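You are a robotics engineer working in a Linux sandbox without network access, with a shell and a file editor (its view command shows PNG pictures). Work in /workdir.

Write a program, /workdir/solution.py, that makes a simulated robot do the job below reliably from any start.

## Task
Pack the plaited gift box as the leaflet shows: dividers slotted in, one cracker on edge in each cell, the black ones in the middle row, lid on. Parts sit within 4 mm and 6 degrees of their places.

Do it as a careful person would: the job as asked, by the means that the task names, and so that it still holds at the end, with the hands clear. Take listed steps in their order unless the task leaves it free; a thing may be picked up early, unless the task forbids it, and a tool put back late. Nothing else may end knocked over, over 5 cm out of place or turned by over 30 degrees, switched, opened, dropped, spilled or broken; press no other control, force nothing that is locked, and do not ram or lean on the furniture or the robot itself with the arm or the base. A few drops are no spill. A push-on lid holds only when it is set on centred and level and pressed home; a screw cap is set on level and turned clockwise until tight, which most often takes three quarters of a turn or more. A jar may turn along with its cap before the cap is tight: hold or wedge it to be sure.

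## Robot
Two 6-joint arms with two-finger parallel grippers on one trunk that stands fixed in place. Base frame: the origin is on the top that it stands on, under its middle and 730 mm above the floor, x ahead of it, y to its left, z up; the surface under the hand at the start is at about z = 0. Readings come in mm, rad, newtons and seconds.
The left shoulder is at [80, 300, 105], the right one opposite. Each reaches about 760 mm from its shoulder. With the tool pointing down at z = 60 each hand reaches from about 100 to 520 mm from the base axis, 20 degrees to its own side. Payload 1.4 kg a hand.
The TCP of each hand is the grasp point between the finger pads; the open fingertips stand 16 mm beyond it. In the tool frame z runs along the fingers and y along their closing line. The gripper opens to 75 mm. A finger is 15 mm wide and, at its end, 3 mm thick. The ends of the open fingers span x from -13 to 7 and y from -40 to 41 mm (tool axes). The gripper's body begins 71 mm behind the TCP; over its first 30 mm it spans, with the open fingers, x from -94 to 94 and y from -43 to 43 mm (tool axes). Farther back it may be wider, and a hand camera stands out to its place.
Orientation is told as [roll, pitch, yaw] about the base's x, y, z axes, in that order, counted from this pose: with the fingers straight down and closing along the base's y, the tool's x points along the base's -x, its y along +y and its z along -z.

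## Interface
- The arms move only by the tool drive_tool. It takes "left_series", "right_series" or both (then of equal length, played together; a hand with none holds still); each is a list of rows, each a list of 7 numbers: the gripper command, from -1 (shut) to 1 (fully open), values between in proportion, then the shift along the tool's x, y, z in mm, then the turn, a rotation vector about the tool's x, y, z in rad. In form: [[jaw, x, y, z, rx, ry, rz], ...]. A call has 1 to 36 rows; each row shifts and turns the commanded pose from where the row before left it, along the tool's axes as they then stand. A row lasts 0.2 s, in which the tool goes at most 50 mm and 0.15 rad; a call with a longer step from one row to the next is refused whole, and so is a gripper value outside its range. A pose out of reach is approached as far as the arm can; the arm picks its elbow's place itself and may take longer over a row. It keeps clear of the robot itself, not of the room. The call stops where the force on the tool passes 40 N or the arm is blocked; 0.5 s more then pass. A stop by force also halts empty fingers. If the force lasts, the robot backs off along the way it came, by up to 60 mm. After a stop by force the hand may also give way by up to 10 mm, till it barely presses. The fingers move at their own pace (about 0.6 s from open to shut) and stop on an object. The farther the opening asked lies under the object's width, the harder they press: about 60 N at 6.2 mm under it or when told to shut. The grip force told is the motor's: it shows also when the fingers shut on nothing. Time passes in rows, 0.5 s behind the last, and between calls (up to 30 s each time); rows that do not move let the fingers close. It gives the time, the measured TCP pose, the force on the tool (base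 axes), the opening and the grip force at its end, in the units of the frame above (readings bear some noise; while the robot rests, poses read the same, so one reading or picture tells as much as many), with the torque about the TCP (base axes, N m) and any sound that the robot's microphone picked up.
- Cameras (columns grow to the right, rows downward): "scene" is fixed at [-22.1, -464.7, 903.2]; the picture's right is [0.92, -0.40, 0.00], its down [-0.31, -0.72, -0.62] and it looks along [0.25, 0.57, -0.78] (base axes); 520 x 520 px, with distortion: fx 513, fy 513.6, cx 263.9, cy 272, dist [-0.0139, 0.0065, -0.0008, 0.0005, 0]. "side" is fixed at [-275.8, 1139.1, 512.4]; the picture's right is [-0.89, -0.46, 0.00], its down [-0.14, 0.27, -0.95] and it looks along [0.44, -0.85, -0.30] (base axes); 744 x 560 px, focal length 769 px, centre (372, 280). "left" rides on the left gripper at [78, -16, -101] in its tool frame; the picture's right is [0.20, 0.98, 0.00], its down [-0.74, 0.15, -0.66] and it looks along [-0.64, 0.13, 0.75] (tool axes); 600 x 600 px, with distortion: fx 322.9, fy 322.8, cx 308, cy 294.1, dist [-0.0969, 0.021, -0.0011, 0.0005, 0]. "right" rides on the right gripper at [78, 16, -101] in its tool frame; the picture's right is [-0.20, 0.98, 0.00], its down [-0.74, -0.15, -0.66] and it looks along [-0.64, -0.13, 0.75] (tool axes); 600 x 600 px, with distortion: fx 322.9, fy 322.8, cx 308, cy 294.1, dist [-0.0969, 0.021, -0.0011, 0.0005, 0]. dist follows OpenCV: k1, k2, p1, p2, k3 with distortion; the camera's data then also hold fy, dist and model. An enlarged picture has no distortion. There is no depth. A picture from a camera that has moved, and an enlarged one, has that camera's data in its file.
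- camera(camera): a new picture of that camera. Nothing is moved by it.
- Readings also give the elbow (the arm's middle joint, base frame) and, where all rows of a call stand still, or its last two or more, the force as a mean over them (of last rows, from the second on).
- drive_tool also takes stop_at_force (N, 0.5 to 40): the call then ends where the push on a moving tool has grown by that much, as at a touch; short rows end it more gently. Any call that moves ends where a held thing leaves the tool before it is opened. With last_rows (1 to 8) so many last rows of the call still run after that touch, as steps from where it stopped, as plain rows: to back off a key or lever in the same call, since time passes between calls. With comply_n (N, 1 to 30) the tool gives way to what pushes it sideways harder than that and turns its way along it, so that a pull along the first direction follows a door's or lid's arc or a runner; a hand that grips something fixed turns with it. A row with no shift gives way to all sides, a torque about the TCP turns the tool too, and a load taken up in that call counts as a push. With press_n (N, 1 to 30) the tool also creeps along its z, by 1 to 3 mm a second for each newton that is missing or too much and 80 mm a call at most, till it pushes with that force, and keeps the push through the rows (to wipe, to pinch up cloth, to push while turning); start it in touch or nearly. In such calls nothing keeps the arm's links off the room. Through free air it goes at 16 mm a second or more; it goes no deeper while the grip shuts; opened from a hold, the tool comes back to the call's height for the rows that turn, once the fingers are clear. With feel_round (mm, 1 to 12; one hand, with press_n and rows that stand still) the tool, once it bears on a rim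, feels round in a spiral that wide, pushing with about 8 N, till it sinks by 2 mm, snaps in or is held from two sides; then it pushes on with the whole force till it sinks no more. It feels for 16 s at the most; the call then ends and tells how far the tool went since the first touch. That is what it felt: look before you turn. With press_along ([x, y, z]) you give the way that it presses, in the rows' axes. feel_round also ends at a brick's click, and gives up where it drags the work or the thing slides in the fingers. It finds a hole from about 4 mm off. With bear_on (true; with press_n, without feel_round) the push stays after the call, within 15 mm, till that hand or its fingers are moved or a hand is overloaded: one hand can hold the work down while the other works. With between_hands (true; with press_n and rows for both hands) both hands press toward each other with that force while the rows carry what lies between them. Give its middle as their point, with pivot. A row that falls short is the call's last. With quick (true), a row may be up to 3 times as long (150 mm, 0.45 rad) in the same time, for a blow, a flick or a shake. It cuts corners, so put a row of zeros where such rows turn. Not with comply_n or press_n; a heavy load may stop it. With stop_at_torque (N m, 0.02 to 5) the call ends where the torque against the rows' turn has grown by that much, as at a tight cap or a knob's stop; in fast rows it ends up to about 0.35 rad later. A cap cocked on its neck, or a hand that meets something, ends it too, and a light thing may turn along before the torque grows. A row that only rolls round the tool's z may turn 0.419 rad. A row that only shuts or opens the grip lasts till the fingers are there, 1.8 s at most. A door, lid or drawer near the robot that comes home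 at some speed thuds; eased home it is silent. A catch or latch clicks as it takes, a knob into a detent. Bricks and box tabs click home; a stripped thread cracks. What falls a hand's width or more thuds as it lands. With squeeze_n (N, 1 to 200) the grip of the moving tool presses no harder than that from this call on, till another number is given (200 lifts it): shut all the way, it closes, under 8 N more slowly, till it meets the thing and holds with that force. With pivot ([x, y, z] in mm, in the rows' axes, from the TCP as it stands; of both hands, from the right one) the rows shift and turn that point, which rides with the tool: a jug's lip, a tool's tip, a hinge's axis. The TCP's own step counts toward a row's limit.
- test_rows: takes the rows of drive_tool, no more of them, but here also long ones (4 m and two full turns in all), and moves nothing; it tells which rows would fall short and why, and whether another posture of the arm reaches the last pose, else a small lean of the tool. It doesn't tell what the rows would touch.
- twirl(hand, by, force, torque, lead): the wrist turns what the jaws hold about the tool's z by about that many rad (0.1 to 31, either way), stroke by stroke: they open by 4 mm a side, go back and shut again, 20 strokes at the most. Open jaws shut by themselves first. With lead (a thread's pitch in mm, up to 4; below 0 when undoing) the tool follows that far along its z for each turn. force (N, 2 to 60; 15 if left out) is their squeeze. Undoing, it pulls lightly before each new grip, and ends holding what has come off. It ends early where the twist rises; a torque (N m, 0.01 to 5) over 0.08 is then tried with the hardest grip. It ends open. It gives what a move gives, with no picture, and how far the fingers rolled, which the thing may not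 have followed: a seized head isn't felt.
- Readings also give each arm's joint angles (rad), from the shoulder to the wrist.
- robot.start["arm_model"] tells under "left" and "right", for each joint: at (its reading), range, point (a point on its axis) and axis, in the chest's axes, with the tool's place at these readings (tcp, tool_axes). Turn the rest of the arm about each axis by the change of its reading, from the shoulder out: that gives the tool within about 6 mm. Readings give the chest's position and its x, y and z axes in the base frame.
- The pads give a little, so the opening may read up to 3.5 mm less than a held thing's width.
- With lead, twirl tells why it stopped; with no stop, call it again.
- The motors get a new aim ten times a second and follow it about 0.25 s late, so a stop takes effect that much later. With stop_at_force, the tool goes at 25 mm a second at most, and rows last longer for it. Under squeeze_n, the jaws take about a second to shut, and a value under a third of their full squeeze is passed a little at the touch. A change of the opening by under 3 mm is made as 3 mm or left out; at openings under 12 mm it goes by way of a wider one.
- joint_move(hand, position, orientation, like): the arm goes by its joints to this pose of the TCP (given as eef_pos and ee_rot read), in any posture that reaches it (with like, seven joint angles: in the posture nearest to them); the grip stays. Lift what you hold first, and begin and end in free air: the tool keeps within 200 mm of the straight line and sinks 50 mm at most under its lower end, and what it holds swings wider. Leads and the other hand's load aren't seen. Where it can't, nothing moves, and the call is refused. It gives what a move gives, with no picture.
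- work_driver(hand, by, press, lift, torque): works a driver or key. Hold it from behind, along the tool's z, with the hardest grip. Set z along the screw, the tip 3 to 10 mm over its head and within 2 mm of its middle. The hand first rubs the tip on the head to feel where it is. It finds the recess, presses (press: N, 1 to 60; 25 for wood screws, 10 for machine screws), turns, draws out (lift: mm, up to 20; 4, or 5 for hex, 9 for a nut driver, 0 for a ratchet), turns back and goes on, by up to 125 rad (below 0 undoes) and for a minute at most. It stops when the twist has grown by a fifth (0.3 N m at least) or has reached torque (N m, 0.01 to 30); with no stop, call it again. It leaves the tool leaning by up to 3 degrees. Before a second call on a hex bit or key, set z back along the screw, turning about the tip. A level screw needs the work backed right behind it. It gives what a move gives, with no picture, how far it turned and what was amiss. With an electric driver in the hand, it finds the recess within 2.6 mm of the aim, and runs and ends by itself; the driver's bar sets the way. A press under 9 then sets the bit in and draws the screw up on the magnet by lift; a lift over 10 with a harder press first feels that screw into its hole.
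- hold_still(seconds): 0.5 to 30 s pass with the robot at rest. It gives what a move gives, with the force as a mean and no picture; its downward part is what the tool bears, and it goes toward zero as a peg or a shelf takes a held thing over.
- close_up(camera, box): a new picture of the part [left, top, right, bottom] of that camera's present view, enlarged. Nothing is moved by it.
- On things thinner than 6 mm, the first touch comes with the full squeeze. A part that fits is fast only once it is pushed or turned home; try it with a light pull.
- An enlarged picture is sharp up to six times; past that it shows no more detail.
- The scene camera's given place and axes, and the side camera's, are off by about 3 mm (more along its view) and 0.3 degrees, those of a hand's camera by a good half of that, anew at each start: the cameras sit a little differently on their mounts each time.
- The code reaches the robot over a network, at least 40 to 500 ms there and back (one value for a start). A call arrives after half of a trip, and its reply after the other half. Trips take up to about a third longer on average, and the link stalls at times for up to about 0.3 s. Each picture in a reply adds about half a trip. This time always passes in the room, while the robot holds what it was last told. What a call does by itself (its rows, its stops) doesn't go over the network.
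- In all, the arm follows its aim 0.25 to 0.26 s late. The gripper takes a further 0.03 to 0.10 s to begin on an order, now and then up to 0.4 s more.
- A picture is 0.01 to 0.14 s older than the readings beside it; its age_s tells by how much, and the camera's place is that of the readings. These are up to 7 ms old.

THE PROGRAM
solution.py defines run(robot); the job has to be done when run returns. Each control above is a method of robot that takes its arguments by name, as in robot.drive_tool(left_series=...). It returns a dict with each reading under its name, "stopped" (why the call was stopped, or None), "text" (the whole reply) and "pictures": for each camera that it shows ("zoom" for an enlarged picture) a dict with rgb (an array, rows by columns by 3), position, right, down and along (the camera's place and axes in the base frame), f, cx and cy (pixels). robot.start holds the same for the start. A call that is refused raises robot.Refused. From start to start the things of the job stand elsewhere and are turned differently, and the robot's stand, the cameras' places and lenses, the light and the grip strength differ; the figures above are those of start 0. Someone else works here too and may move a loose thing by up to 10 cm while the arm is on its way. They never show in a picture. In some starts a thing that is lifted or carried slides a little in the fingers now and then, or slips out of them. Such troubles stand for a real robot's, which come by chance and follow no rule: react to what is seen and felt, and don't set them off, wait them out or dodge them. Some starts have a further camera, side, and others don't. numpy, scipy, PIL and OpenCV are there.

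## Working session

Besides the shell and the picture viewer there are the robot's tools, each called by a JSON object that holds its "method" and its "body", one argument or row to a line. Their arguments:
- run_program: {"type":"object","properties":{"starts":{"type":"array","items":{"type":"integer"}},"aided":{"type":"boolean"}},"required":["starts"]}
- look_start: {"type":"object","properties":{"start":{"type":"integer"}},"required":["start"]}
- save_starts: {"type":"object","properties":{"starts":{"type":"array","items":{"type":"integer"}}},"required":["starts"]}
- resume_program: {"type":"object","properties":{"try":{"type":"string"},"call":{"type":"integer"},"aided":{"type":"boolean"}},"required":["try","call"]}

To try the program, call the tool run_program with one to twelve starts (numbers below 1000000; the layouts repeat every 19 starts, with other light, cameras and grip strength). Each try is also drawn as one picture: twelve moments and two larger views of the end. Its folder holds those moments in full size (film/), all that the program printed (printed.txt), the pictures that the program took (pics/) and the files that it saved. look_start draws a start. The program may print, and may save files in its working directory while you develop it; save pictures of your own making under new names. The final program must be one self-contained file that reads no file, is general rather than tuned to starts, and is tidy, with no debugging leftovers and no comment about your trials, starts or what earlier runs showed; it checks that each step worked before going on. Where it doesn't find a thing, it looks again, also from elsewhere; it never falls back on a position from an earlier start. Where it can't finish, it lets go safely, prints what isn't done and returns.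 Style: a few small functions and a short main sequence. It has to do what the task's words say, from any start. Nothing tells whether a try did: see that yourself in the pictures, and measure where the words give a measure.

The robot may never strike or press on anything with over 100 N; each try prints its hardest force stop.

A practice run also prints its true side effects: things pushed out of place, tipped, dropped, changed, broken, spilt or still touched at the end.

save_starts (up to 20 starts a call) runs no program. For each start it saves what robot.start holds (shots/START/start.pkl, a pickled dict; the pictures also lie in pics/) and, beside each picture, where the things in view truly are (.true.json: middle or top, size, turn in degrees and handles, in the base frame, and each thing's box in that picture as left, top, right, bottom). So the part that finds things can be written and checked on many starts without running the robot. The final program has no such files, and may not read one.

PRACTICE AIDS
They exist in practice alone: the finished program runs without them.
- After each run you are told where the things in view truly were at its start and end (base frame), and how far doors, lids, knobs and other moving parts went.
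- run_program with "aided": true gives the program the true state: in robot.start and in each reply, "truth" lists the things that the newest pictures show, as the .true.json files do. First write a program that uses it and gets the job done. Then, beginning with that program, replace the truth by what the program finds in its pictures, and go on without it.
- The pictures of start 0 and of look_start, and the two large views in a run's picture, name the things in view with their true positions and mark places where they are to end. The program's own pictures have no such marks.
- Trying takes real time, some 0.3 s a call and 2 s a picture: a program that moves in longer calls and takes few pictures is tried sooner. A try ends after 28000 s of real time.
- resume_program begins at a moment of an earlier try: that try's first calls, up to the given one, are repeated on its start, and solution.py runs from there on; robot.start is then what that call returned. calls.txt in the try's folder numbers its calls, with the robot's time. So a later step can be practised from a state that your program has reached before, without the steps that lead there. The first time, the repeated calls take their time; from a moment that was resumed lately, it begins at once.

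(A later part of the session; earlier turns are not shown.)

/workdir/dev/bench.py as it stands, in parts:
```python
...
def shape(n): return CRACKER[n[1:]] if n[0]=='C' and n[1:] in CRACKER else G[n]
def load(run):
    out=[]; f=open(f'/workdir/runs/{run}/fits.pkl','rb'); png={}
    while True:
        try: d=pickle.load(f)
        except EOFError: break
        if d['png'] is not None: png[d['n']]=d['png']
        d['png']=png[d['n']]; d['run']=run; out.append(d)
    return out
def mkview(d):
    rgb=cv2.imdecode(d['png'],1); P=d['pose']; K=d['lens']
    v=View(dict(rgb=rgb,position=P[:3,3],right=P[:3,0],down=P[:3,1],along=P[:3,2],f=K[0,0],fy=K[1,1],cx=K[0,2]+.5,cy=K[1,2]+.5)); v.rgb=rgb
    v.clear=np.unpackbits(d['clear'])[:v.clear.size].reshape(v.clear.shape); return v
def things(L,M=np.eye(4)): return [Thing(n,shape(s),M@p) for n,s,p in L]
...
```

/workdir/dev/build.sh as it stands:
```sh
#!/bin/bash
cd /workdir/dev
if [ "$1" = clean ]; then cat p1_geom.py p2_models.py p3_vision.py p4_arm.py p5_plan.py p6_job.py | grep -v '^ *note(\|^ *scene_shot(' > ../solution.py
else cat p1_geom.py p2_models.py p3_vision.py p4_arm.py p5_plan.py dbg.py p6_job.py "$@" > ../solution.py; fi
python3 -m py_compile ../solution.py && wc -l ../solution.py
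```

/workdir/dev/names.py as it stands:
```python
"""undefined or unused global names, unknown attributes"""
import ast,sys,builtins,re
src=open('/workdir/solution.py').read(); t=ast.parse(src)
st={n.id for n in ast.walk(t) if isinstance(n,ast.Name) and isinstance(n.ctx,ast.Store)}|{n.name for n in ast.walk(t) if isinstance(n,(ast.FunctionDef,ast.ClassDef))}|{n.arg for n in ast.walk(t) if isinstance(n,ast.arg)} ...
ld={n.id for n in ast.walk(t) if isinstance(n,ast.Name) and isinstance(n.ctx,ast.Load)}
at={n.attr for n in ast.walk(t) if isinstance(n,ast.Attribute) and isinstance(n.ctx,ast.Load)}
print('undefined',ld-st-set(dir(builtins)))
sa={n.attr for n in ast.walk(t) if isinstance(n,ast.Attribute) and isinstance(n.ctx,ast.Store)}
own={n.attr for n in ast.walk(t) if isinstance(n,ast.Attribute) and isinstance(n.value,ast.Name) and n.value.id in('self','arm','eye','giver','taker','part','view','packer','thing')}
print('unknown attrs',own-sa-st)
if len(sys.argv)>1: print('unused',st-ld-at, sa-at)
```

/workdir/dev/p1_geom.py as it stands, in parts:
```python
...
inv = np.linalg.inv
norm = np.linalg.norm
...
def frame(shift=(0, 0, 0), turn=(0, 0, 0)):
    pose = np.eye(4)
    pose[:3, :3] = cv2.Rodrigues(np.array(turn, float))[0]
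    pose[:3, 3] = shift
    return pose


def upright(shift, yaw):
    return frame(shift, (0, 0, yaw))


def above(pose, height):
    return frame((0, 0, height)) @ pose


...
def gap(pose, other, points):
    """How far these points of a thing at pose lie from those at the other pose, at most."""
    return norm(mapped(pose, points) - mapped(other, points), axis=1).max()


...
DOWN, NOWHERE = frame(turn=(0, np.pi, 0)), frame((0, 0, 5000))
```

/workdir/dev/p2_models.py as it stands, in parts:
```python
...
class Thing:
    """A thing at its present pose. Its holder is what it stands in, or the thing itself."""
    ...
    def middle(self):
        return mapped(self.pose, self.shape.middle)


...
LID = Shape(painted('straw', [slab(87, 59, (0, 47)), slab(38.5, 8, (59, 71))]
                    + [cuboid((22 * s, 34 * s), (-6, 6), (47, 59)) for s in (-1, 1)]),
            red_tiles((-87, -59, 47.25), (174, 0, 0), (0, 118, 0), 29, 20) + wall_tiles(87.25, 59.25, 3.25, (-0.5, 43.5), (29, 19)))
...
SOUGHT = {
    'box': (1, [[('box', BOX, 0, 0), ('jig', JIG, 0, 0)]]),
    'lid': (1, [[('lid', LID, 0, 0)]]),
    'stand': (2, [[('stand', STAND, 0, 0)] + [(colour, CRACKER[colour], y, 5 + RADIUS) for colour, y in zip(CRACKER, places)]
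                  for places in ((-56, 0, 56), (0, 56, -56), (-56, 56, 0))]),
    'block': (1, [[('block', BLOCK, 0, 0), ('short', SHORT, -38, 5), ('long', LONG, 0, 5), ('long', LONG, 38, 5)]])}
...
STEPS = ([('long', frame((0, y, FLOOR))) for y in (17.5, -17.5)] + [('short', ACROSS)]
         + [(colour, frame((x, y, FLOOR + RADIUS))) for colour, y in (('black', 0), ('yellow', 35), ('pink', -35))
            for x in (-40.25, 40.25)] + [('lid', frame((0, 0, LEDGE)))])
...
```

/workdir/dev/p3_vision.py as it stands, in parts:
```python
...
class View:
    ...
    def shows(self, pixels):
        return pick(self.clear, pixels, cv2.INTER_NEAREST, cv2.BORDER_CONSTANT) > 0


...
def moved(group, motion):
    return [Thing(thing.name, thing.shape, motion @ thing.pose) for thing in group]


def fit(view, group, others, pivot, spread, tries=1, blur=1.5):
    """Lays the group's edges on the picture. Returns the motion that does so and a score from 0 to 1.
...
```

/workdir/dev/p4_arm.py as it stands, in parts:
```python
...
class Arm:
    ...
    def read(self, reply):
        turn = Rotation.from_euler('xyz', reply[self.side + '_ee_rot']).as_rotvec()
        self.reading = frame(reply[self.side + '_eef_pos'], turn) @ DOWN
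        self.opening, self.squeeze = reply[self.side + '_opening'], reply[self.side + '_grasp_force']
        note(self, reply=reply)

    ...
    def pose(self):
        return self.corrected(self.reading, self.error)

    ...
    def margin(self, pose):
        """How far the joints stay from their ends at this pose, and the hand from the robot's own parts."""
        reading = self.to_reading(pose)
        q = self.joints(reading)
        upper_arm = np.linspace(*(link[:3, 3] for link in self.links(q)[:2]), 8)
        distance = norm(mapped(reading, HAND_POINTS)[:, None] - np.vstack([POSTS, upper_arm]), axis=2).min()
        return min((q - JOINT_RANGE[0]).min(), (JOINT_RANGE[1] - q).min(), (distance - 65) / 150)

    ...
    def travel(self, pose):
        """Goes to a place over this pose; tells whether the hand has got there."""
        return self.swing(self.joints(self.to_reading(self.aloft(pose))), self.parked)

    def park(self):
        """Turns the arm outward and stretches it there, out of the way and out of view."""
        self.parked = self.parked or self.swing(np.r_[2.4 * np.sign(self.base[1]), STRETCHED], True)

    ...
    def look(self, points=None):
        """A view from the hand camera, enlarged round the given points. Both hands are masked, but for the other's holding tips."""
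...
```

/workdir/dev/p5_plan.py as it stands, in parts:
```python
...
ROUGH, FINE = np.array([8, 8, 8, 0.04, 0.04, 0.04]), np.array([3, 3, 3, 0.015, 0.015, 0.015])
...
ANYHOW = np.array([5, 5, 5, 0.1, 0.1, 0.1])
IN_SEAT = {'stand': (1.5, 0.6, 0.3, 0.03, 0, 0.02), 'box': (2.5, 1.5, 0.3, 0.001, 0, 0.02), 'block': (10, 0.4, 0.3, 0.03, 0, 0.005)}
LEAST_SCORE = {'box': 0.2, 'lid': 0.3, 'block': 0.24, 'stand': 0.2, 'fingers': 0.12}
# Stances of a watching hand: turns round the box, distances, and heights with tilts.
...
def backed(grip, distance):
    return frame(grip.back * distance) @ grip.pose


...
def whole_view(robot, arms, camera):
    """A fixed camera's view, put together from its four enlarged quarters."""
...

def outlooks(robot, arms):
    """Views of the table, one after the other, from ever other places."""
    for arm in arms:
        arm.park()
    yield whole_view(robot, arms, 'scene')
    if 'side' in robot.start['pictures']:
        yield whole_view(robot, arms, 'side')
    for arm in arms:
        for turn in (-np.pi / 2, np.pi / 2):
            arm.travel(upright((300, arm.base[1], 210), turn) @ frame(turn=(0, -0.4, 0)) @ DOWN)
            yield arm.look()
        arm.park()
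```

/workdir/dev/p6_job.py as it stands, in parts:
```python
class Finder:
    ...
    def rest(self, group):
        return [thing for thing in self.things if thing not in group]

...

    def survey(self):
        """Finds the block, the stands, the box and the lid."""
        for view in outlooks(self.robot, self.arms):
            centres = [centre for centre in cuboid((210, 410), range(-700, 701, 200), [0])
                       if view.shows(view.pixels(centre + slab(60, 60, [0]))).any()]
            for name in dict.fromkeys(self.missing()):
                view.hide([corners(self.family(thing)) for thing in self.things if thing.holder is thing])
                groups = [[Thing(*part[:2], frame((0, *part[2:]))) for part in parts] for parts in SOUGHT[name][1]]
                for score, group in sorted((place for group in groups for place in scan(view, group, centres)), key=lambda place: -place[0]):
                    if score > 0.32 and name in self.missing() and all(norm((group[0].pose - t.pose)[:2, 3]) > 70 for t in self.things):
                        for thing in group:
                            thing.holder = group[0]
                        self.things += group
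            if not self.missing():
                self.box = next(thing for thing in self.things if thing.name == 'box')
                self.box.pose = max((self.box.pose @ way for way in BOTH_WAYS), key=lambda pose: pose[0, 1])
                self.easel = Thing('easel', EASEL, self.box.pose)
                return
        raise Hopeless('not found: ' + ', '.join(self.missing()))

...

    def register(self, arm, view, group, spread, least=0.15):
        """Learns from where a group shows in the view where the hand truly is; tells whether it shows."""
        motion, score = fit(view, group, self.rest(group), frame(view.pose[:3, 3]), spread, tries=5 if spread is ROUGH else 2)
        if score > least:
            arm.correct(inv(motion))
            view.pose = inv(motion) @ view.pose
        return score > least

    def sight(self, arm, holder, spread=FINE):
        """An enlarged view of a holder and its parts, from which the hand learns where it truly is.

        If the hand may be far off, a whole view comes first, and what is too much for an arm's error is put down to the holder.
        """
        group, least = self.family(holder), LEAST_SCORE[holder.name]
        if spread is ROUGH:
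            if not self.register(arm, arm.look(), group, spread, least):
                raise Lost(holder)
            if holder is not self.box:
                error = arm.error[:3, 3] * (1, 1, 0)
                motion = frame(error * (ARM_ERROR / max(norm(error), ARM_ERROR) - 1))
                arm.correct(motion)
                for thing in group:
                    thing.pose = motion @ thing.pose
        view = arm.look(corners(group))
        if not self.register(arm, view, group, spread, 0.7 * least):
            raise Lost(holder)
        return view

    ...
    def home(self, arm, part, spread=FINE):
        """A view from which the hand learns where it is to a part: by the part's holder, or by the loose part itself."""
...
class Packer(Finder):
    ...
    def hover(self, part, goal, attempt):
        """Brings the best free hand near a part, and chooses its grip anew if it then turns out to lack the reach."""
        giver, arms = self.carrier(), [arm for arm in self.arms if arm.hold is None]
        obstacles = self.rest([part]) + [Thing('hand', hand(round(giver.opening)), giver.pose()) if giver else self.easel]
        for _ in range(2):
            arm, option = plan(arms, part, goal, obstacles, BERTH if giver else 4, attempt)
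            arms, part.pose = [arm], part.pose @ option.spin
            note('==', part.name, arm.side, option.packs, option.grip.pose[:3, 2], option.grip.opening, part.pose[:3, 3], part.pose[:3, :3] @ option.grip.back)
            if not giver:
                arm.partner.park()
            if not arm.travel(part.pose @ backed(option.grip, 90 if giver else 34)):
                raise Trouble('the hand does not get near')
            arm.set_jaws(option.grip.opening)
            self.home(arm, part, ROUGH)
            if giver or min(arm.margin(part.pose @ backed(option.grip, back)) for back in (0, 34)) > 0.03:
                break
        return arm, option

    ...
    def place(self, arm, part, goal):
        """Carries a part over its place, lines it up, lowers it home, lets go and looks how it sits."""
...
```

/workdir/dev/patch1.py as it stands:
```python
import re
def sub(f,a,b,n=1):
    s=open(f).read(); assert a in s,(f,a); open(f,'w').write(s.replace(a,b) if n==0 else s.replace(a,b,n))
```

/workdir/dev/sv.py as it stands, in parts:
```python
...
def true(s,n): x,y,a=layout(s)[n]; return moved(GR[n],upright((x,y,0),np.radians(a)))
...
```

```bash
cd /workdir; cat dev/t_ring.py; cat dev/dbg.py; cat dev/x_drop.py; cat /tmp/sc.py; cat dev/brief.sh
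```

```text
from bench import *
import glob,collections
from multiprocessing import Pool
if not os.path.exists('/tmp/ring.pkl'):
    C=[]
    for run in sorted(glob.glob('/workdir/runs/06[18]_start*')):
        seen=collections.Counter(); L=load(run.split('/')[-1])
        for d,nx in zip(L,L[1:]):
            nm=d['group'][0][0]
            if nm in SOUGHT and d['spread'][0]==8 and d['lens'][0,0]<300 and all(g[1] for g in d['group']+d['others']) and len(d['group'])<=10 and (len(d['group'])<5 or nm=='box') and nx['spread'][0]==8 and nx['group'][0][0]==nm and nx['sc']>0.25:
                seen[nm]+=1
                if seen[nm] in {'block':(1,2,3),'stand':(2,5),'lid':(1,),'box':(2,)}[nm] and '322' not in run: C.append(d)
    pickle.dump(C,open('/tmp/ring.pkl','wb'))
C=pickle.load(open('/tmp/ring.pkl','rb'))
def one(i):
    d=C[i]; v=mkview(d); rng=np.random.default_rng(i); true=things(d['group'],d['M']); oth=things(d['others']); out=[]
    r=rng.uniform(20,60); a=rng.uniform(0,6.3); c=true[0].pose[:3,3]
    if true[0].name=='block' and i%2: a=yaw_of(true[0].pose)+np.pi*(i%4//2)+rng.normal()*.2
    M=frame(c+(r*np.cos(a),r*np.sin(a),0),(0,0,rng.normal()*.04))@frame(-c); g=moved(true,M); piv=frame(v.pose[:3,3])
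    def err(m): return gap(m@M@true[0].pose,true[0].pose,true[0].shape.corners)
    t0=time.time(); m,s=fit(v,g,oth,piv,ROUGH,5); out.append((s,err(m),time.time()-t0)); best=(m,s)
    for R,n,tr in ((32,6,1),(55,12,1)):
        t0=time.time()
        for b in np.arange(n)*2*np.pi/n:
            S=frame((R*np.cos(b),R*np.sin(b),0)); m,s=fit(v,moved(g,S),oth,piv,ROUGH,tr)
            if s>best[1]: best=(m@S,s)
        out.append((best[1],err(best[0]),time.time()-t0))
    return true[0].name,r,d['sc'],out
if __name__=='__main__':
    cv2.setNumThreads(1)
    with Pool(2) as P: R=P.map(one,range(len(C)))
    for nm in SOUGHT:
        X=[r for r in R if r[0]==nm]
        for k in range(3): print(nm,k,len(X),'right',sum(r[3][k][1]<8 for r in X),'rejected',sum(r[3][k][1]>=8 and r[3][k][0]<=LEAST_SCORE[nm] for r in X),'wrong',[(round(r[1]),round(r[3][k][1]),round(r[3][k][0],2),round(r[2],2)) for r in X if r[3][k][1]>=8 and r[3][k][0]>LEAST_SCORE[nm]][:5],sum(r[3][k][1]>=8 and r[3][k][0]>LEAST_SCORE[nm] for r in X),'%.1fs'%np.mean([r[3][k][2] for r in X]))


# ---- development hooks
import pickle as _pk, time as _tm
np.set_printoptions(precision=1,suppress=True,linewidth=200)
_N=[0]; _ROBOT=[None]
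def note(*a,reply=None):
    if reply is not None: a[0].reply=reply; return
    with open('log.txt','a') as f: print(*a,file=f)
def perr(a,b):
    D=inv(b)@a; return np.r_[D[:3,3],np.degrees(turn_of(D))]
_scan=scan
def scan(view,group,*a,**k):
    fit.quiet=True; r=_scan(view,group,*a,**k); fit.quiet=False
    note('  scan',view.n,group[0].name,[(round(s,2),*g[0].pose[:2,3].round().tolist(),round(np.degrees(yaw_of(g[0].pose)))) for s,g in sorted([(float(s),g) for s,g in r],key=lambda p:-p[0])[:3]]); cv2.imwrite('v%03d.jpg'%view.n,view.draw,[1,85]); return r
_vinit=View.__init__
def _v2(self,p):
    _vinit(self,p); self.rgb=p['rgb']; _N[0]+=1; self.n=_N[0]; self.draw=p['rgb'][:,:,::-1].copy(); self.k=0
View.__init__=_v2
def _names():
    d={id(v):k for k,v in globals().items() if isinstance(v,Shape)}; d.update({id(v):'C'+k for k,v in CRACKER.items()}); return d
_fit=fit
def fit(view,group,others,pivot,spread,*a,**k):
    M,sc=_fit(view,group,others,pivot,spread,*a,**k)
    if getattr(fit,'quiet',False): return M,sc
    if group[0].name=='fingers' and len(group)==1: note('   fing %03d sc %.2f'%(view.n,sc),M[:3,3]); return M,sc
    D=inv(pivot)@M@pivot; moved=[Thing(t.name,t.shape,M@t.pose) for t in group]
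    pts=visible_edges(view,moved,others)[1]
    note('   fit %03d %-14s sc %.2f n %d d'%(view.n,group[0].name[:14],sc,len(pts)),D[:3,3],np.degrees(turn_of(D)))
    if view.k==0:
        e=cv2.morphologyEx(view.clear,cv2.MORPH_GRADIENT,np.ones((2,2),np.uint8))>0; view.draw[e]=(0,0,255)
    for u in pts: cv2.circle(view.draw,(int(u[0]*16),int(u[1]*16)),12,[(255,255,0),(0,255,0),(255,0,255)][view.k%3],-1,cv2.LINE_AA,4)
    view.k+=1; cv2.imwrite('v%03d.jpg'%view.n,view.draw,[1,85]); nm=_names()
    pk=lambda L:[(t.name,nm.get(id(t.shape)),t.pose) for t in L]
    _pk.dump(dict(n=view.n,pose=view.pose,lens=view.lens,clear=np.packbits(view.clear),group=pk(group),others=pk(others),pivot=pivot,spread=spread,a=a,k=k,M=M,sc=sc,png=cv2.imencode('.png',view.rgb)[1] if view.k==1 else None),open('fits.pkl','ab'))
    return M,sc
_drive=Arm.drive
def _d2(self,rows,**o):
    try: return _drive(self,rows,**o)
    finally: r=self.reply; s=self.side; note('  %s t%.0f n%d'%(s[0],r['clock'],len(rows)),'sum',np.sum(rows,0)[:3],'at',self.pose()[:3,3],'F',r[s+'_wrist_force'],'op',r[s+'_opening'],r[s+'_grasp_force'],(r['stopped'] or '')[:110],[v for k,v in r.items() if 'sound' in k or 'hear' in k] or '')
Arm.drive=_d2
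def truth(robot):
    return robot.camera(camera='scene').get('truth')
def scene_shot(robot,name,P,half=130,cam='scene'):
    p=robot.start['pictures'][cam] if cam in robot.start['pictures'] else None
    x=(np.array(P)-p['position'])@np.c_[p['right'],p['down'],p['along']]; u=x[:2]/x[2]*p['f']+[p['cx'],p['cy']]; r=half/x[2]*p['f']
    q=robot.close_up(camera=cam,box=[int(np.clip(v,0,520)) for v in (u[0]-r,u[1]-r,u[0]+r,u[1]+r)]); cv2.imwrite(name+'.png',q['pictures']['zoom']['rgb'][:,:,::-1]); return q
_SEEN=[]; _BOX=[None]
_LAST=[[]]
def _tlog(r):
    _LAST[0]=r.get('truth') or []
    T=[t for t in (r.get('truth') or []) if any(w in t['name'] for w in ('divider','cracker','plaited','cooling','slotted'))]
    for t in T:
        if t['name']=='plaited gift box' and _BOX[0] is None: _BOX[0]=np.array(t['centre'])*(1,1,0)
    out=[]
    for t in T:
        key=(t['name'],tuple(t['centre']),t['yaw'],t['tilt'])
        if key in _SEEN: continue
        old=[k for k in _SEEN if k[0]==key[0] and norm(np.subtract(k[1],key[1]))<30]
        for k in old: _SEEN.remove(k)
        _SEEN.append(key); c=np.array(t['centre'])-(_BOX[0] if _BOX[0] is not None else 0)
        out.append('%s(%d,%d,%d)y%d t%d'%(t['name'].split()[0 if 'plaited' not in t['name'] else -1],*c,t['yaw'],t['tilt']))
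    out=[o for o in out if int(o.split(',')[2].split(')')[0])<46 or o.startswith('lid')]
    if out: note('      T',' '.join(out))
class Spy:
    def __init__(s,robot): s.r=robot; s.start=robot.start; s.Refused=robot.Refused; _tlog(robot.start)
    def __getattr__(s,k):
        f=getattr(s.r,k)
        def g(**a):
            r=f(**a)
            if r.get('pictures'): _tlog(r)
            if k=='drive_tool' and 'out of reach' in r['text']: note('   TEXT',r['text'].split('as the arm can:')[1].split('\n')[0][:110])
            return r
        return g

def compare(part,box):
    """truth minus estimate, in the part's axes, relative to the box"""
    word={'lid':'plaited lid','long':'long c','short':'short b'}.get(part.name,part.name+' fried')
    B=[k for k in _SEEN if k[0]=='plaited gift box']
    if not B: return ''
    c=mapped(part.pose,(part.shape.corners.max(0)+part.shape.corners.min(0))/2); off=(np.array(B[-1][1])-box.pose[:3,3])*(1,1,0)
    T=[t for t in _LAST[0] if t['name'].startswith(word)]
    if not T: return ''
    t=min(T,key=lambda t:norm(t['centre']-off-c)); d=(t['centre']-off-c)@part.pose[:3,:3]
    return 'true-est %s y%d t%d'%(d,(t['yaw']+45)%90-45,t['tilt']) if norm(d)<40 else ''

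def tell(*a):
    t=' '.join(str(x) if not isinstance(x,Slipped) else 'slip@%d,%d,%d'%tuple(x.args[0]) for x in a); print(t,end='; '); return 'TROUBLE '+t
def found(part,finds,clues,F):
    for v,c in clues:
        im=v.rgb[:,:,::-1].copy(); c=cv2.resize(c[...,0],im.shape[1::-1]); im[c>0]=im[c>0]//2+np.uint8((120,60,0))
        cv2.polylines(im,[cv2.convexHull(v.pixels(part.corners()).clip(-9e3,9e3).astype(np.int32))],True,(0,255,0),1); cv2.imwrite('h%03d.jpg'%v.n,im,[1,85])
    _pk.dump(dict(name=part.name,views=[pack_view(v) for v,_ in clues],others=pack_things(F.rest([part])),part=pack_things([part])[0],truth=true_of(part.name),seen=list(_SEEN),box=F.box.pose,finds=[(p,s,h.name,b) for p,s,h,b in finds]),open('finds.pkl','ab'))
    return 'FOUND %s h%s in %s at %s z-row %s %s | '%(part.name,[v.n for v,_ in clues],part.holder.name,part.middle()-F.box.pose[:3,3],(part.pose[2,:3]*100).round(),compare(part,F.box))+' '.join('%s%.2f'%(h.name[:2],s) for _,s,h,_ in finds)

# forced drops (practice only)
_DROP=[None]
_drive3=Arm.drive
def _d3(self,rows,**o):
    if self.hold is not None and _DROP[0] is not None and np.any(rows):
        k=_DROP[0]
        if k<min(len(rows),34):
            _DROP[0]=None
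            R=[[self.jaw if i<k else min(1,(self.opening+8)/37.5-1),*map(float,r)] for i,r in enumerate(rows[:k+2])]
            self.read(self.robot.drive_tool(**{self.side+'_series':R})); self.hold=None; note('FORCED DROP',self.pose()[:3,3]); raise Slipped(self.pose()[:3,3])
        _DROP[0]=max(0,k-len(rows))
    return _drive3(self,rows,**o)
Arm.drive=_d3
def pack_view(v): return dict(pose=v.pose,lens=v.lens,clear=np.packbits(v.clear),png=cv2.imencode('.png',v.rgb)[1],n=v.n)
def pack_things(L): nm=_names(); return [(t.name,nm.get(id(t.shape)),t.pose) for t in L]
def true_of(name):
    word={'lid':'plaited lid','long':'long c','short':'short b'}.get(name,name+' fried')
    return [t for t in _LAST[0] if t['name'].startswith(word)]

def gauged(v,part,F):
    _pk.dump(dict(name=part.name,view=pack_view(v),others=pack_things(F.rest([part])),part=pack_things([part])[0],truth=true_of(part.name),seen=list(_SEEN),box=F.box.pose),open('gauges.pkl','ab'))
    return 'GAUGE0 %d %s'%(v.n,compare(part,F.box))
# every listed step: the part is dropped once
_place=Packer.place
def _p2(self,arm,part,goal):
    if not getattr(part,'dropped',False) and len(self.packed) in WHICH:
        part.dropped=True; rng=np.random.default_rng(int(abs(self.robot.start['left_eef_pos'][0])*10+len(self.packed)))
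        mode=MODES[rng.integers(len(MODES))]
        if mode=='table':
            arm.travel(vacancy(arm,part,self.box,self.rest([part]))); arm.line(arm.pose()@frame(turn=(rng.choice([-1,1])*ROLL,0,0))); P=arm.pose()[:3,3]
            arm.let_go(arm.opening+10); raise Slipped(P)
        if mode=='way': _DROP[0]=int(rng.integers(2,14))
    return _place(self,arm,part,goal)
Packer.place=_p2
_pack=Packer.pack
def _k2(self,name,place):
    try: _pack(self,name,place); print(name,'ok.')
    except Hopeless as e:
        print(name,'FAILED',e); scene_shot(self.robot,'fail%d'%len(self.packed),self.box.pose[:3,3],300); self.finish(); self.packed.append(min((t for t in self.things if t.name==name and t not in self.packed),key=lambda t:not getattr(t,'dropped',False)))
Packer.pack=_k2
MODES=['way']; ROLL=0.35
_run=run
def run(robot):
    global WHICH
    WHICH=[(3,6,9),(4,7,9),(5,8,9)][int(abs(robot.start['left_eef_pos'][0])*10)%3]
    print(WHICH); _run(robot)
#!/bin/bash
grep "TROUBLE\|FOUND\|^==\|GRIP\|SHARP\|AFTER\|AGAIN\|^      T \|FORCED\|stopped\|block" /workdir/runs/$1/log.txt | grep -v "fit \|scan\|^\[" | sed 's/ | .*//; s/mount.*//; s/  */ /g' | cut -c1-150 | awk '/TROUBLE/{f=1} f' | head -${2:-30}
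```

```bash
cd /workdir/dev; cat > t_ring2.py <<'EOF'
from bench import *
import sys
from multiprocessing import Pool
C=pickle.load(open('/tmp/ring.pkl','rb'))
LO,HI=float(sys.argv[1]),float(sys.argv[2])
def one(i):
    d=C[i]; v=mkview(d); rng=np.random.default_rng(i+1000); true=things(d['group'],d['M']); oth=things(d['others']); out=[]
    r=rng.uniform(LO,HI); a=rng.uniform(0,6.3); c=true[0].pose[:3,3]
    M=frame(c+(r*np.cos(a),r*np.sin(a),0),(0,0,rng.normal()*.04))@frame(-c); g=moved(true,M); piv=frame(v.pose[:3,3])
    def err(m): return gap(m@M@true[0].pose,true[0].pose,true[0].shape.corners)
    t0=time.time(); m,s=fit(v,g,oth,piv,ROUGH,5); out.append((s,err(m),time.time()-t0)); best=(m,s)
    for R,n,tr in ((32,6,1),(58,12,1),(88,18,1)):
        t0=time.time()
        for b in np.arange(n)*2*np.pi/n:
            S=frame((R*np.cos(b),R*np.sin(b),0)); m,s=fit(v,moved(g,S),oth,piv,ROUGH,tr)
            if s>best[1]: best=(m@S,s)
        out.append((best[1],err(best[0]),time.time()-t0))
    return true[0].name,r,d['sc'],out
if __name__=='__main__':
    cv2.setNumThreads(1)
    with Pool(2) as P: R=P.map(one,range(0,len(C),int(sys.argv[3])))
    for nm in SOUGHT:
        X=[r for r in R if r[0]==nm]
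        for k in range(4): print(nm,k,len(X),'right',sum(r[3][k][1]<8 for r in X),'rejected',sum(r[3][k][1]>=8 and r[3][k][0]<=LEAST_SCORE[nm] for r in X),'wrong',[(round(r[1]),round(r[3][k][1]),round(float(r[3][k][0]),2),round(float(r[2]),2)) for r in X if r[3][k][1]>=8 and r[3][k][0]>LEAST_SCORE[nm]][:4],sum(r[3][k][1]>=8 and r[3][k][0]>LEAST_SCORE[nm] for r in X),'%.1fs'%np.mean([r[3][k][2] for r in X]))
EOF
head -c 900 bench.py; ls -la /tmp/ring.pkl; time PYTHONPATH=.:$PYTHONPATH python3 t_ring2.py 60 110 2
```

```text
import pickle,sys,time,os
def lib(*files):
    g={'note':lambda *a,**k:None}
    exec(''.join(open('/workdir/dev/'+f).read() for f in files),g); return g
G=lib('p1_geom.py','p2_models.py','p3_vision.py','p4_arm.py','p5_plan.py'); globals().update({k:v for k,v in G.items() if not k.startswith('__')})
np.set_printoptions(precision=2,suppress=True,linewidth=180)
def shape(n): return CRACKER[n[1:]] if n[0]=='C' and n[1:] in CRACKER else G[n]
def load(run):
    out=[]; f=open(f'/workdir/runs/{run}/fits.pkl','rb'); png={}
    while True:
        try: d=pickle.load(f)
        except EOFError: break
        if d['png'] is not None: png[d['n']]=d['png']
        d['png']=png[d['n']]; d['run']=run; out.append(d)
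    return out
def mkview(d):
    rgb=cv2.imdecode(d['png'],1); P=d['pose']; K=d['lens']
    v=View(dict(rgb=rgb,position=P[:3,3],right=P[:3,0],down=P[:3,1],along=P[:3,2],f=K[0,0],fy=K[1,1]-rw-r--r-- 1 agent agent 84645218 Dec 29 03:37 /tmp/ring.pkl
box 0 10 right 0 rejected 7 wrong [(61, 43, 0.23, 0.47), (62, 25, 0.32, 0.45), (86, 74, 0.21, 0.41)] 3 1.8s
box 1 10 right 4 rejected 1 wrong [(79, 71, 0.3, 0.5), (86, 74, 0.21, 0.41), (105, 77, 0.21, 0.48), (74, 27, 0.21, 0.39)] 5 2.2s
box 2 10 right 7 rejected 0 wrong [(86, 24, 0.27, 0.41), (105, 24, 0.34, 0.48), (86, 24, 0.35, 0.48)] 3 4.5s
box 3 10 right 10 rejected 0 wrong [] 0 7.6s
lid 0 10 right 0 rejected 8 wrong [(77, 91, 0.6, 0.08), (89, 72, 0.43, 0.6)] 2 0.8s
lid 1 10 right 0 rejected 7 wrong [(77, 91, 0.6, 0.08), (89, 48, 0.46, 0.6), (69, 30, 0.31, 0.51)] 3 1.0s
lid 2 10 right 4 rejected 4 wrong [(77, 91, 0.6, 0.08), (95, 24, 0.32, 0.64)] 2 2.1s
lid 3 10 right 9 rejected 0 wrong [(77, 91, 0.6, 0.08)] 1 2.8s
stand 0 21 right 0 rejected 21 wrong [] 0 1.0s
stand 1 21 right 2 rejected 17 wrong [(69, 29, 0.23, 0.44), (87, 32, 0.21, 0.36)] 2 1.1s
stand 2 21 right 9 rejected 10 wrong [(88, 31, 0.23, 0.38), (97, 9, 0.22, 0.36)] 2 2.1s
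stand 3 21 right 21 rejected 0 wrong [] 0 2.8s
block 0 32 right 0 rejected 18 wrong [(68, 57, 0.29, 0.55), (65, 39, 0.28, 0.44), (60, 44, 0.34, 0.6), (76, 64, 0.26, 0.5)] 14 0.9s
block 1 32 right 1 rejected 13 wrong [(68, 30, 0.38, 0.55), (65, 15, 0.41, 0.44), (71, 36, 0.38, 0.46), (76, 29, 0.3, 0.5)] 18 1.2s
block 2 32 right 21 rejected 0 wrong [(86, 18, 0.47, 0.64), (71, 16, 0.42, 0.46), (101, 38, 0.24, 0.62), (106, 43, 0.35, 0.56)] 11 2.2s
block 3 32 right 32 rejected 0 wrong [] 0 2.8s
real	5m14.033s
user	10m19.701s
sys	0m2.041s
```

```bash
cd /workdir/dev; mkdir -p old7; cp p?_*.py old7/; cat > /tmp/p.py <<'EOF'
from patch1 import sub
sub('p6_job.py','''    def register(self, arm, view, group, spread, least=0.15):
        """Learns from where a group shows in the view where the hand truly is; tells whether it shows."""
        motion, score = fit(view, group, self.rest(group), frame(view.pose[:3, 3]), spread, tries=5 if spread is ROUGH else 2)
        if score > least:
''','''    def register(self, arm, view, group, spread, least=0.15, around=()):
        """Learns from where a group shows in the view where the hand truly is; tells whether it shows.

        While in doubt, it also tries the group at these shifts around its place.
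        """
        others, eye = self.rest(group), frame(view.pose[:3, 3])
        motion, score = fit(view, group, others, eye, spread, tries=5 if spread is ROUGH else 2)
        for shift in around:
            if score < 2 * least:
                further, rival = fit(view, moved(group, shift), others, eye, spread)
                motion, score = (further @ shift, rival) if rival > score + 0.02 else (motion, score)
        if score > least:
''')
sub('p6_job.py','if not self.register(arm, arm.look(), group, spread, least):','if not self.register(arm, arm.look(), group, spread, least, AROUND):')
sub('p5_plan.py','''LEAST_SCORE = {''','''AROUND = [frame((radius * np.cos(turn), radius * np.sin(turn), 0))
          for radius, count in ((32, 6), (58, 12), (88, 18)) for turn in np.arange(count) * 2 * np.pi / count]
LEAST_SCORE = {''')
s=open('p5_plan.py').read(); i=s.index('\n\ndef outlooks'); open('p5_plan.py','w').write(s[:i]+'\n\n')
sub('p6_job.py','''    def survey(self):''','''    def outlooks(self):
        """Views of the table, one after the other, from ever other places."""
        for arm in self.arms:
            arm.park()
        for camera in ('scene', 'side'):
            if camera in self.robot.start['pictures']:
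                yield whole_view(self.robot, self.arms, camera)
        for arm in self.arms:
            for turn in (-np.pi / 2, np.pi / 2):
                arm.travel(upright((300, arm.base[1], 210), turn) @ frame(turn=(0, -0.4, 0)) @ DOWN)
                view = arm.look()
                if self.things:
                    self.register(arm, view, self.things, ROUGH, 0.22)
                yield view
            arm.park()

    def survey(self):''')
s=open('p6_job.py').read().replace('outlooks(self.robot, self.arms)','self.outlooks()'); open('p6_job.py','w').write(s)
sub('p6_job.py','''        """Brings the best free hand near a part, and chooses its grip anew if it then turns out to lack the reach."""''',
'''        """Brings the best free hand near a part, and chooses anew if the part turns out to be elsewhere or out of reach."""''')
sub('p6_job.py','''            self.home(arm, part, ROUGH)
            if giver or min(arm.margin(part.pose @ backed(option.grip, back)) for back in (0, 34)) > 0.03:
                break
''','''            expected = part.middle()
            self.home(arm, part, ROUGH)
            room = min(arm.margin(part.pose @ backed(option.grip, back)) for back in (0, 34))
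            if giver or room > 0.03 and norm(part.middle() - expected) < 20:
                break
''')
EOF
PYTHONPATH=. python3 /tmp/p.py; tail -c 300 p5_plan.py | cat -A | tail -5; cd ..; dev/build.sh; python3 dev/names.py u; grep -l "cannot be seen" runs/0[5-6]*/log.txt | head -30
```

```text
    view = View({**quarters[0][0], 'rgb': np.vstack([np.hstack([part['rgb'] for part in row]) for row in quarters])})$
    view.hide([solid for arm in arms for solid in arm.arm_solids()])$
    return view$
$
$
1581 ../solution.py
undefined set()
unknown attrs {'args'}
unused {None, '_', '_ROBOT', '__str__', 'truth', 'run', '_tm', '__getattr__'} {'quiet'}
runs/064_start211/log.txt
runs/064_start216/log.txt
runs/065_start211/log.txt
runs/065_start222/log.txt
runs/065_start226/log.txt
runs/065_start231/log.txt
runs/067_start222/log.txt
runs/067_start225/log.txt
runs/068_start320/log.txt
runs/068_start322/log.txt
runs/068_start323/log.txt
runs/068_start325/log.txt
```

```bash
cd /workdir; for r in runs/068_start*; do echo "== $r: $(grep -o 'lid \(ok\|FAILED.*\)' $r/printed.txt | tail -1)"; awk '/^== lid/{f=1} f' $r/log.txt | grep "FORCED\|^      T \|FOUND\|SHARP\|TROUBLE\|^== " | sed 's/ | .*//; s/  */ /g' | cut -c1-130 | head -9; done
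```

```text
== runs/068_start320: lid ok
== lid right True [-0.2 0. -1. ] 36 [ 421.8 -226.3 0. ] [0. 0. 1.]
 T lid(179,-200,65)y-90 t0
FORCED DROP [ 380. -143.2 175.9]
TROUBLE lid it slips out of the fingers
 T lid(173,-143,36)y-103 t0
FOUND lid h[671, 673, 675] in lid at [ 177.4 -159.1 35.5] z-row [ 0. 0. 100.] true-est [-12.7 12. 0.5] y-13 t0
FOUND lid h[671, 673, 675] in lid at [ 244.9 -171.6 35.5] z-row [ 0. 0. 100.] 
FOUND lid h[676] in lid at [ 173.7 -141.7 35.5] z-row [ 0. 0. 100.] true-est [-0.2 -0.4 0.5] y-13 t0
FOUND lid h[677, 678, 679] in lid at [ 172.8 -142.3 35.5] z-row [ 0. 0. 100.] true-est [ 0.6 -1.1 0.5] y-13 t0
== runs/068_start321: lid FAILED it is not to be found
== lid right True [-0.2 0. -1. ] 36 [436.5 -96.1 0. ] [0. 0. 1.]
 T lid(153,-116,73)y-96 t1
 T lid(5,1,126)y-90 t1
 T lid(-3,-2,126)y-90 t6
FORCED DROP [277.9 19.8 158. ]
TROUBLE lid it slips out of the fingers
 T lid(-7,-7,93)y-90 t9 pink(-39,-39,44)y-89 t90
FOUND lid h[398, 399, 400] in lid at [ 55.3 -129.6 35.5] z-row [ 0. 0. 100.] 
FOUND lid h[398, 399, 400] in lid at [ 56.5 -143.4 35.5] z-row [ 0. 0. 100.] 
== runs/068_start322: lid ok
== lid right True [-0.2 0. -1. ] 36 [ 426.3 -239.1 0. ] [0. 0. 1.]
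 T lid(180,-200,66)y-90 t0
FORCED DROP [ 392.7 -161.1 165.2]
TROUBLE lid it slips out of the fingers
 T lid(175,-161,36)y-82 t0
FOUND lid h[630, 631, 632] in lid at [ 171.8 -175.8 35.5] z-row [ 0. 0. 100.] true-est [13.4 -3.9 0.5] y8 t0
FOUND lid h[633, 634, 635] in lid at [ 167.1 -189.2 35.5] z-row [ 0. 0. 100.] true-est [ 25.8 -10.8 0.5] y8 t0
SHARP [0.48, 0.63] [ 418.9 -213.4 35.4] [-0. -0. 1.] 
FOUND lid h[630, 631, 632] in lid at [ 201.7 -147.7 35.5] z-row [ 0. 0. 100.] true-est [-27.3 -15.1 0.5] y8 t0
== runs/068_start323: lid FAILED no hand can get at it
== lid right True [-0.3 0. -1. ] 36 [ 431.9 -149.8 0. ] [0. 0. 1.]
 T lid(141,-219,64)y-78 t0
FORCED DROP [367.2 -16.3 170.4]
TROUBLE lid it slips out of the fingers
 T lid(75,-123,72)y-83 t26 long(18,1,32)y90 t1 long(-17,-1,32)y90 t2 short(1,0,32)y-175 t0 black(-3,-41,44)y-90 t98 yellow(32,-37,
FOUND lid h[454, 455, 456] in lid at [ 72. -110.9 45.9] z-row [-36. -1. -93.] true-est [ 2.2 -0.8 -28.7] y7 t26
FOUND lid h[458, 460, 462] in lid at [ 71.7 -125.1 74.3] z-row [46. 6. 89.] true-est [ 0.5 -2.7 -2.7] y7 t26
SHARP [0.91, 1.06] [358.7 -41.4 48.5] [ 0.4 -0.1 -0.9] true-est [ -2. 2.2 -26.9] y7 t26
== lid right False [ 0. -0. 1.] 23 [362.5 -55.5 80.8] [ 0.1 -0.4 0.9]
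== runs/068_start324: lid FAILED no hand can get at it
== lid left True [ 0.6 0. -0.8] 36 [434.4 -81.3 0. ] [0. 0. 1.]
 T lid(158,-59,71)y-80 t0
FORCED DROP [307.4 -28.3 171.5]
TROUBLE lid it slips out of the fingers
 T lid(84,-17,66)y-101 t41 black(1,43,44)y-89 t90 yellow(37,39,44)y-89 t90 pink(-36,40,44)y-90 t90 pink(-35,-41,44)y-89 t90 black(
FOUND lid h[373, 374, 375] in lid at [ 83.2 -14.7 73.1] z-row [ 6. -88. 47.] true-est [ 1.8 6.3 -3.6] y-11 t41
FOUND lid h[377, 379, 381] in lid at [ 93.3 -15. 70.9] z-row [-4. 83. 55.] true-est [ -2.5 1.4 -11.2] y-11 t41
SHARP [1.31, 0.39] [363. -41.5 65.4] [-0. 0.7 0.8] true-est [ 1.7 1.1 -0.1] y-11 t41
TROUBLE lid no hand can get at it
== runs/068_start325: lid FAILED it is not to be found
== lid right True [-0.2 0. -1. ] 36 [ 464. -227.8 0. ] [0. 0. 1.]
 T lid(166,-131,66)y-92 t0
 T lid(-1,-12,130)y-90 t2
FORCED DROP [288.9 -97. 161.1]
TROUBLE lid it slips out of the fingers
 T lid(-8,-6,93)y-89 t9
FOUND lid h[643, 644, 645] in lid at [61. 98.1 35.5] z-row [ 0. 0. 100.] 
FOUND lid h[643, 644, 645] in lid at [ 43.9 214.5 35.5] z-row [ 0. 0. 100.] 
FOUND lid h[647, 649, 651] in lid at [ 89.6 133.3 100. ] z-row [ 82. -43. -38.] 
== runs/068_start326: lid ok
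== lid right True [-0.3 0. -1. ] 36 [ 449.9 -304.5 0. ] [0. 0. 1.]
 T lid(162,-219,67)y100 t0
FORCED DROP [ 431.6 -262.9 174.8]
TROUBLE lid it slips out of the fingers
 T lid(184,-221,36)y119 t0
FOUND lid h[515, 516, 517] in lid at [ 181.9 -218.9 35.5] z-row [ 0. 0. 100.] true-est [-1.5 -0.4 0.5] y29 t0
FOUND lid h[518, 519, 520] in lid at [ 184.2 -221.4 39.4] z-row [ -1. -7. 100.] true-est [ 1.9 0.6 -3.3] y29 t0
SHARP [1.0, 0.86] [ 475.8 -306.1 47.3] [-0.1 -0. 1. ] true-est [ 4.5 1.4 -10.9] y29 t0
== lid right True [-0.2 0. -1. ] 36 [ 477.6 -308.7 11.9] [-0.1 0.1 1. ]
== runs/068_start327: lid FAILED it is not to be found
== lid right True [-0.3 0. -0.9] 36 [ 471.2 -191.2 0. ] [0. 0. 1.]
 T lid(178,-211,68)y-91 t0
 T lid(1,-2,118)y-90 t1
FORCED DROP [286.4 14.3 166.8]
TROUBLE lid it slips out of the fingers
 T lid(1,-7,85)y-91 t5 black(3,42,44)y-87 t90
FOUND lid h[368, 370, 372] in lid at [ 33.7 -42.1 35.5] z-row [ 0. 0. 100.] 
FOUND lid h[368, 370, 372] in lid at [101.1 -54.5 35.5] z-row [ 0. 0. 100.] 
FOUND lid h[373] in lid at [51.6 85.7 35.5] z-row [ 0. 0. 100.] 
== runs/068_start329: lid ok
== lid right True [ 0.2 0. -1. ] 36 [ 429.6 -595.1 0. ] [0. 0. 1.]
 T lid(142,-223,72)y-64 t0
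FORCED DROP [ 401.4 -499.9 193. ]
TROUBLE lid it slips out of the fingers
 T lid(136,-186,36)y-68 t0
FOUND lid h[362, 363, 364] in lid at [ 136.2 -189.4 35.5] z-row [ 0. 0. 100.] true-est [-3.2 1.1 0.5] y22 t0
FOUND lid h[365, 366, 367] in lid at [ 133.6 -187.4 36.1] z-row [ -0. 2. 100.] true-est [-0.4 2.7 -0.1] y22 t0
SHARP [1.6, 1.28] [ 422.8 -559. 34. ] [-0. -0. 1.] true-est [0.6 2.1 2.1] y22 t0
== lid right True [ 0.2 0. -1. ] 36 [ 421.8 -558.5 -1.5] [ 0. -0. 1.]
== runs/068_start331: lid FAILED it is not to be found
== lid right True [-0.2 0. -1. ] 36 [ 443.4 -132.8 0. ] [0. 0. 1.]
 T lid(155,-101,69)y-93 t0
 T lid(-1,6,129)y-90 t1
 T lid(-5,2,127)y-90 t5
 T lid(-5,2,121)y-90 t6
FORCED DROP [281. -30.4 151.8]
TROUBLE lid it slips out of the fingers
 T lid(0,0,78)y-90 t0 long(17,1,32)y-90 t0 long(-18,1,32)y-90 t0 short(0,2,32)y0 t0 yellow(35,43,44)y-90 t90 pink(-34,-39,44)y-90 
FOUND lid h[445, 446, 447] in lid at [ 39.6 111.5 35.5] z-row [ 0. 0. 100.] 
== runs/068_start332: lid FAILED it is not to be found
== lid right True [-0.2 0. -1. ] 36 [ 437.2 -314.5 0. ] [0. 0. 1.]
 T lid(151,-226,67)y-97 t1
 T lid(-3,1,131)y-90 t1
FORCED DROP [279. -89. 162.8]
TROUBLE lid it slips out of the fingers
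 T lid(-5,0,85)y-90 t8 black(2,38,44)y-90 t90 yellow(35,39,44)y-90 t90 pink(-34,37,44)y-90 t90 yellow(37,-42,44)y90 t90
FOUND lid h[409, 410, 411] in lid at [133.2 78.6 35.5] z-row [ 0. 0. 100.] 
FOUND lid h[409, 410, 411] in lid at [116.4 80.9 35.5] z-row [ 0. 0. 100.] 
FOUND lid h[412] in lid at [ 47.2 -74.5 35.5] z-row [ 0. 0. 100.] 
== runs/068_start333: lid FAILED it is not to be found
== lid right True [-0.2 0. -1. ] 36 [ 454. -209.1 0. ] [0. 0. 1.]
TROUBLE lid it slips out of the fingers
 T lid(158,-188,36)y-95 t0
FOUND lid h[387, 388, 389] in lid at [ 159.9 -189.3 40.2] z-row [ 6. 0. 100.] true-est [ 1.5 3.2 -4.3] y-5 t0
FOUND lid h[390, 391, 392] in lid at [ 162.5 -190.2 35.5] z-row [ 2. 42. -91.] true-est [ 2.5 -5.1 -2.9] y-5 t0
SHARP [0.9, 1.0] [ 452.7 -203.1 35.2] [0. 0. 1.] true-est [-2. -2.5 0.9] y-5 t0
== lid right True [ 0.1 0. -1. ] 36 [ 451.9 -203. -0.3] [ 0. -0. 1.]
 T lid(158,-188,67)y-95 t0
 T lid(4,-2,126)y-90 t2
```

```bash
cd /workdir/dev; cat > t_lid.py <<'EOF'
from bench import *
import glob
def recs(run):
    f=open(run+'/finds.pkl','rb'); out=[]
    while True:
        try: out.append(pickle.load(f))
        except EOFError: return out
for run in sorted(glob.glob('/workdir/runs/068_start*')):
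    R=[r for r in recs(run) if r['name']=='lid' and len(r['views'])==3]
    if not R: continue
    r=R[0]; oth=things(r['others']); box=r['box']; views=[mkview(v) for v in r['views']]
    B=[k for k in r['seen'] if k[0]=='plaited gift box'][-1]; L=[k for k in r['seen'] if k[0].startswith('plaited lid')][-1]
    t0=time.time(); lid=Thing('lid',LID,above(box@STEPS[-1][1],7)); sc=[]
    for v in views:
        m,s=fit(v,oth,[lid],frame(v.pose[:3,3]),FINE,2); v.pose=inv(m)@v.pose if s>0.15 else v.pose
    for v,share in zip(views*2,np.geomspace(1.5,0.3,6)):
        m,s=fit(v,[lid],oth,frame(lid.middle()),ANYHOW*share,3); lid.pose=m@lid.pose; sc.append(s)
    print(run[-3:],np.array(sc),'%.2f'%sum(sc[3:]),'est',lid.middle()-box[:3,3],'tilt %.0f'%np.degrees(np.arccos(lid.pose[2,2])),'true',np.array(L[1])-np.array(B[1])*(1,1,0),L[3],'%.1fs'%(time.time()-t0))
EOF
PYTHONPATH=.:$PYTHONPATH python3 t_lid.py
```

```text
320 [0. 0. 0. 0. 0. 0.] 0.00 est [ 0.   0.  83.5] tilt 0 true [ 174. -142.   36.] 0 0.1s
321 [0.57 0.54 0.41 0.57 0.53 0.4 ] 1.50 est [-8.03 -6.3  92.97] tilt 10 true [-7. -6. 93.] 9 2.3s
322 [0.12 0.06 0.08 0.09 0.05 0.07] 0.20 est [-10.17  -6.34  74.13] tilt 21 true [ 174. -162.   36.] 0 1.7s
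323 [0.11 0.03 0.07 0.04 0.05 0.07] 0.16 est [ 1.99  5.06 71.05] tilt 11 true [  74. -123.   72.] 26 2.0s
324 [0.16 0.11 0.08 0.09 0.11 0.07] 0.27 est [ 5.82 -6.47 74.31] tilt 9 true [ 83. -17.  66.] 41 2.4s
325 [0.47 0.41 0.41 0.48 0.41 0.4 ] 1.29 est [-10.24  -5.33  97.46] tilt 10 true [-8. -6. 93.] 9 2.5s
326 [0.11 0.1  0.06 0.07 0.06 0.06] 0.19 est [-4.53 11.01 77.14] tilt 12 true [ 183. -220.   36.] 0 1.5s
327 [0. 0. 0. 0. 0. 0.] 0.00 est [ 0.   0.  83.5] tilt 0 true [ 0. -6. 85.] 5 0.1s
329 [0.17 0.06 0.14 0.14 0.06 0.13] 0.33 est [11.84  4.01 64.61] tilt 12 true [ 136. -186.   36.] 0 1.7s
331 [0.5  0.53 0.44 0.5  0.53 0.44] 1.48 est [-1.49 -0.56 79.36] tilt 1 true [ 0.  0. 78.] 0 2.7s
332 [0.62 0.42 0.57 0.62 0.43 0.57] 1.62 est [-8.02  0.6  88.11] tilt 8 true [-6.  1. 85.] 8 2.8s
333 [0.31 0.2  0.18 0.09 0.15 0.05] 0.29 est [ 2.95 -6.44 68.05] tilt 18 true [ 157. -187.   36.] 0 1.3s
```

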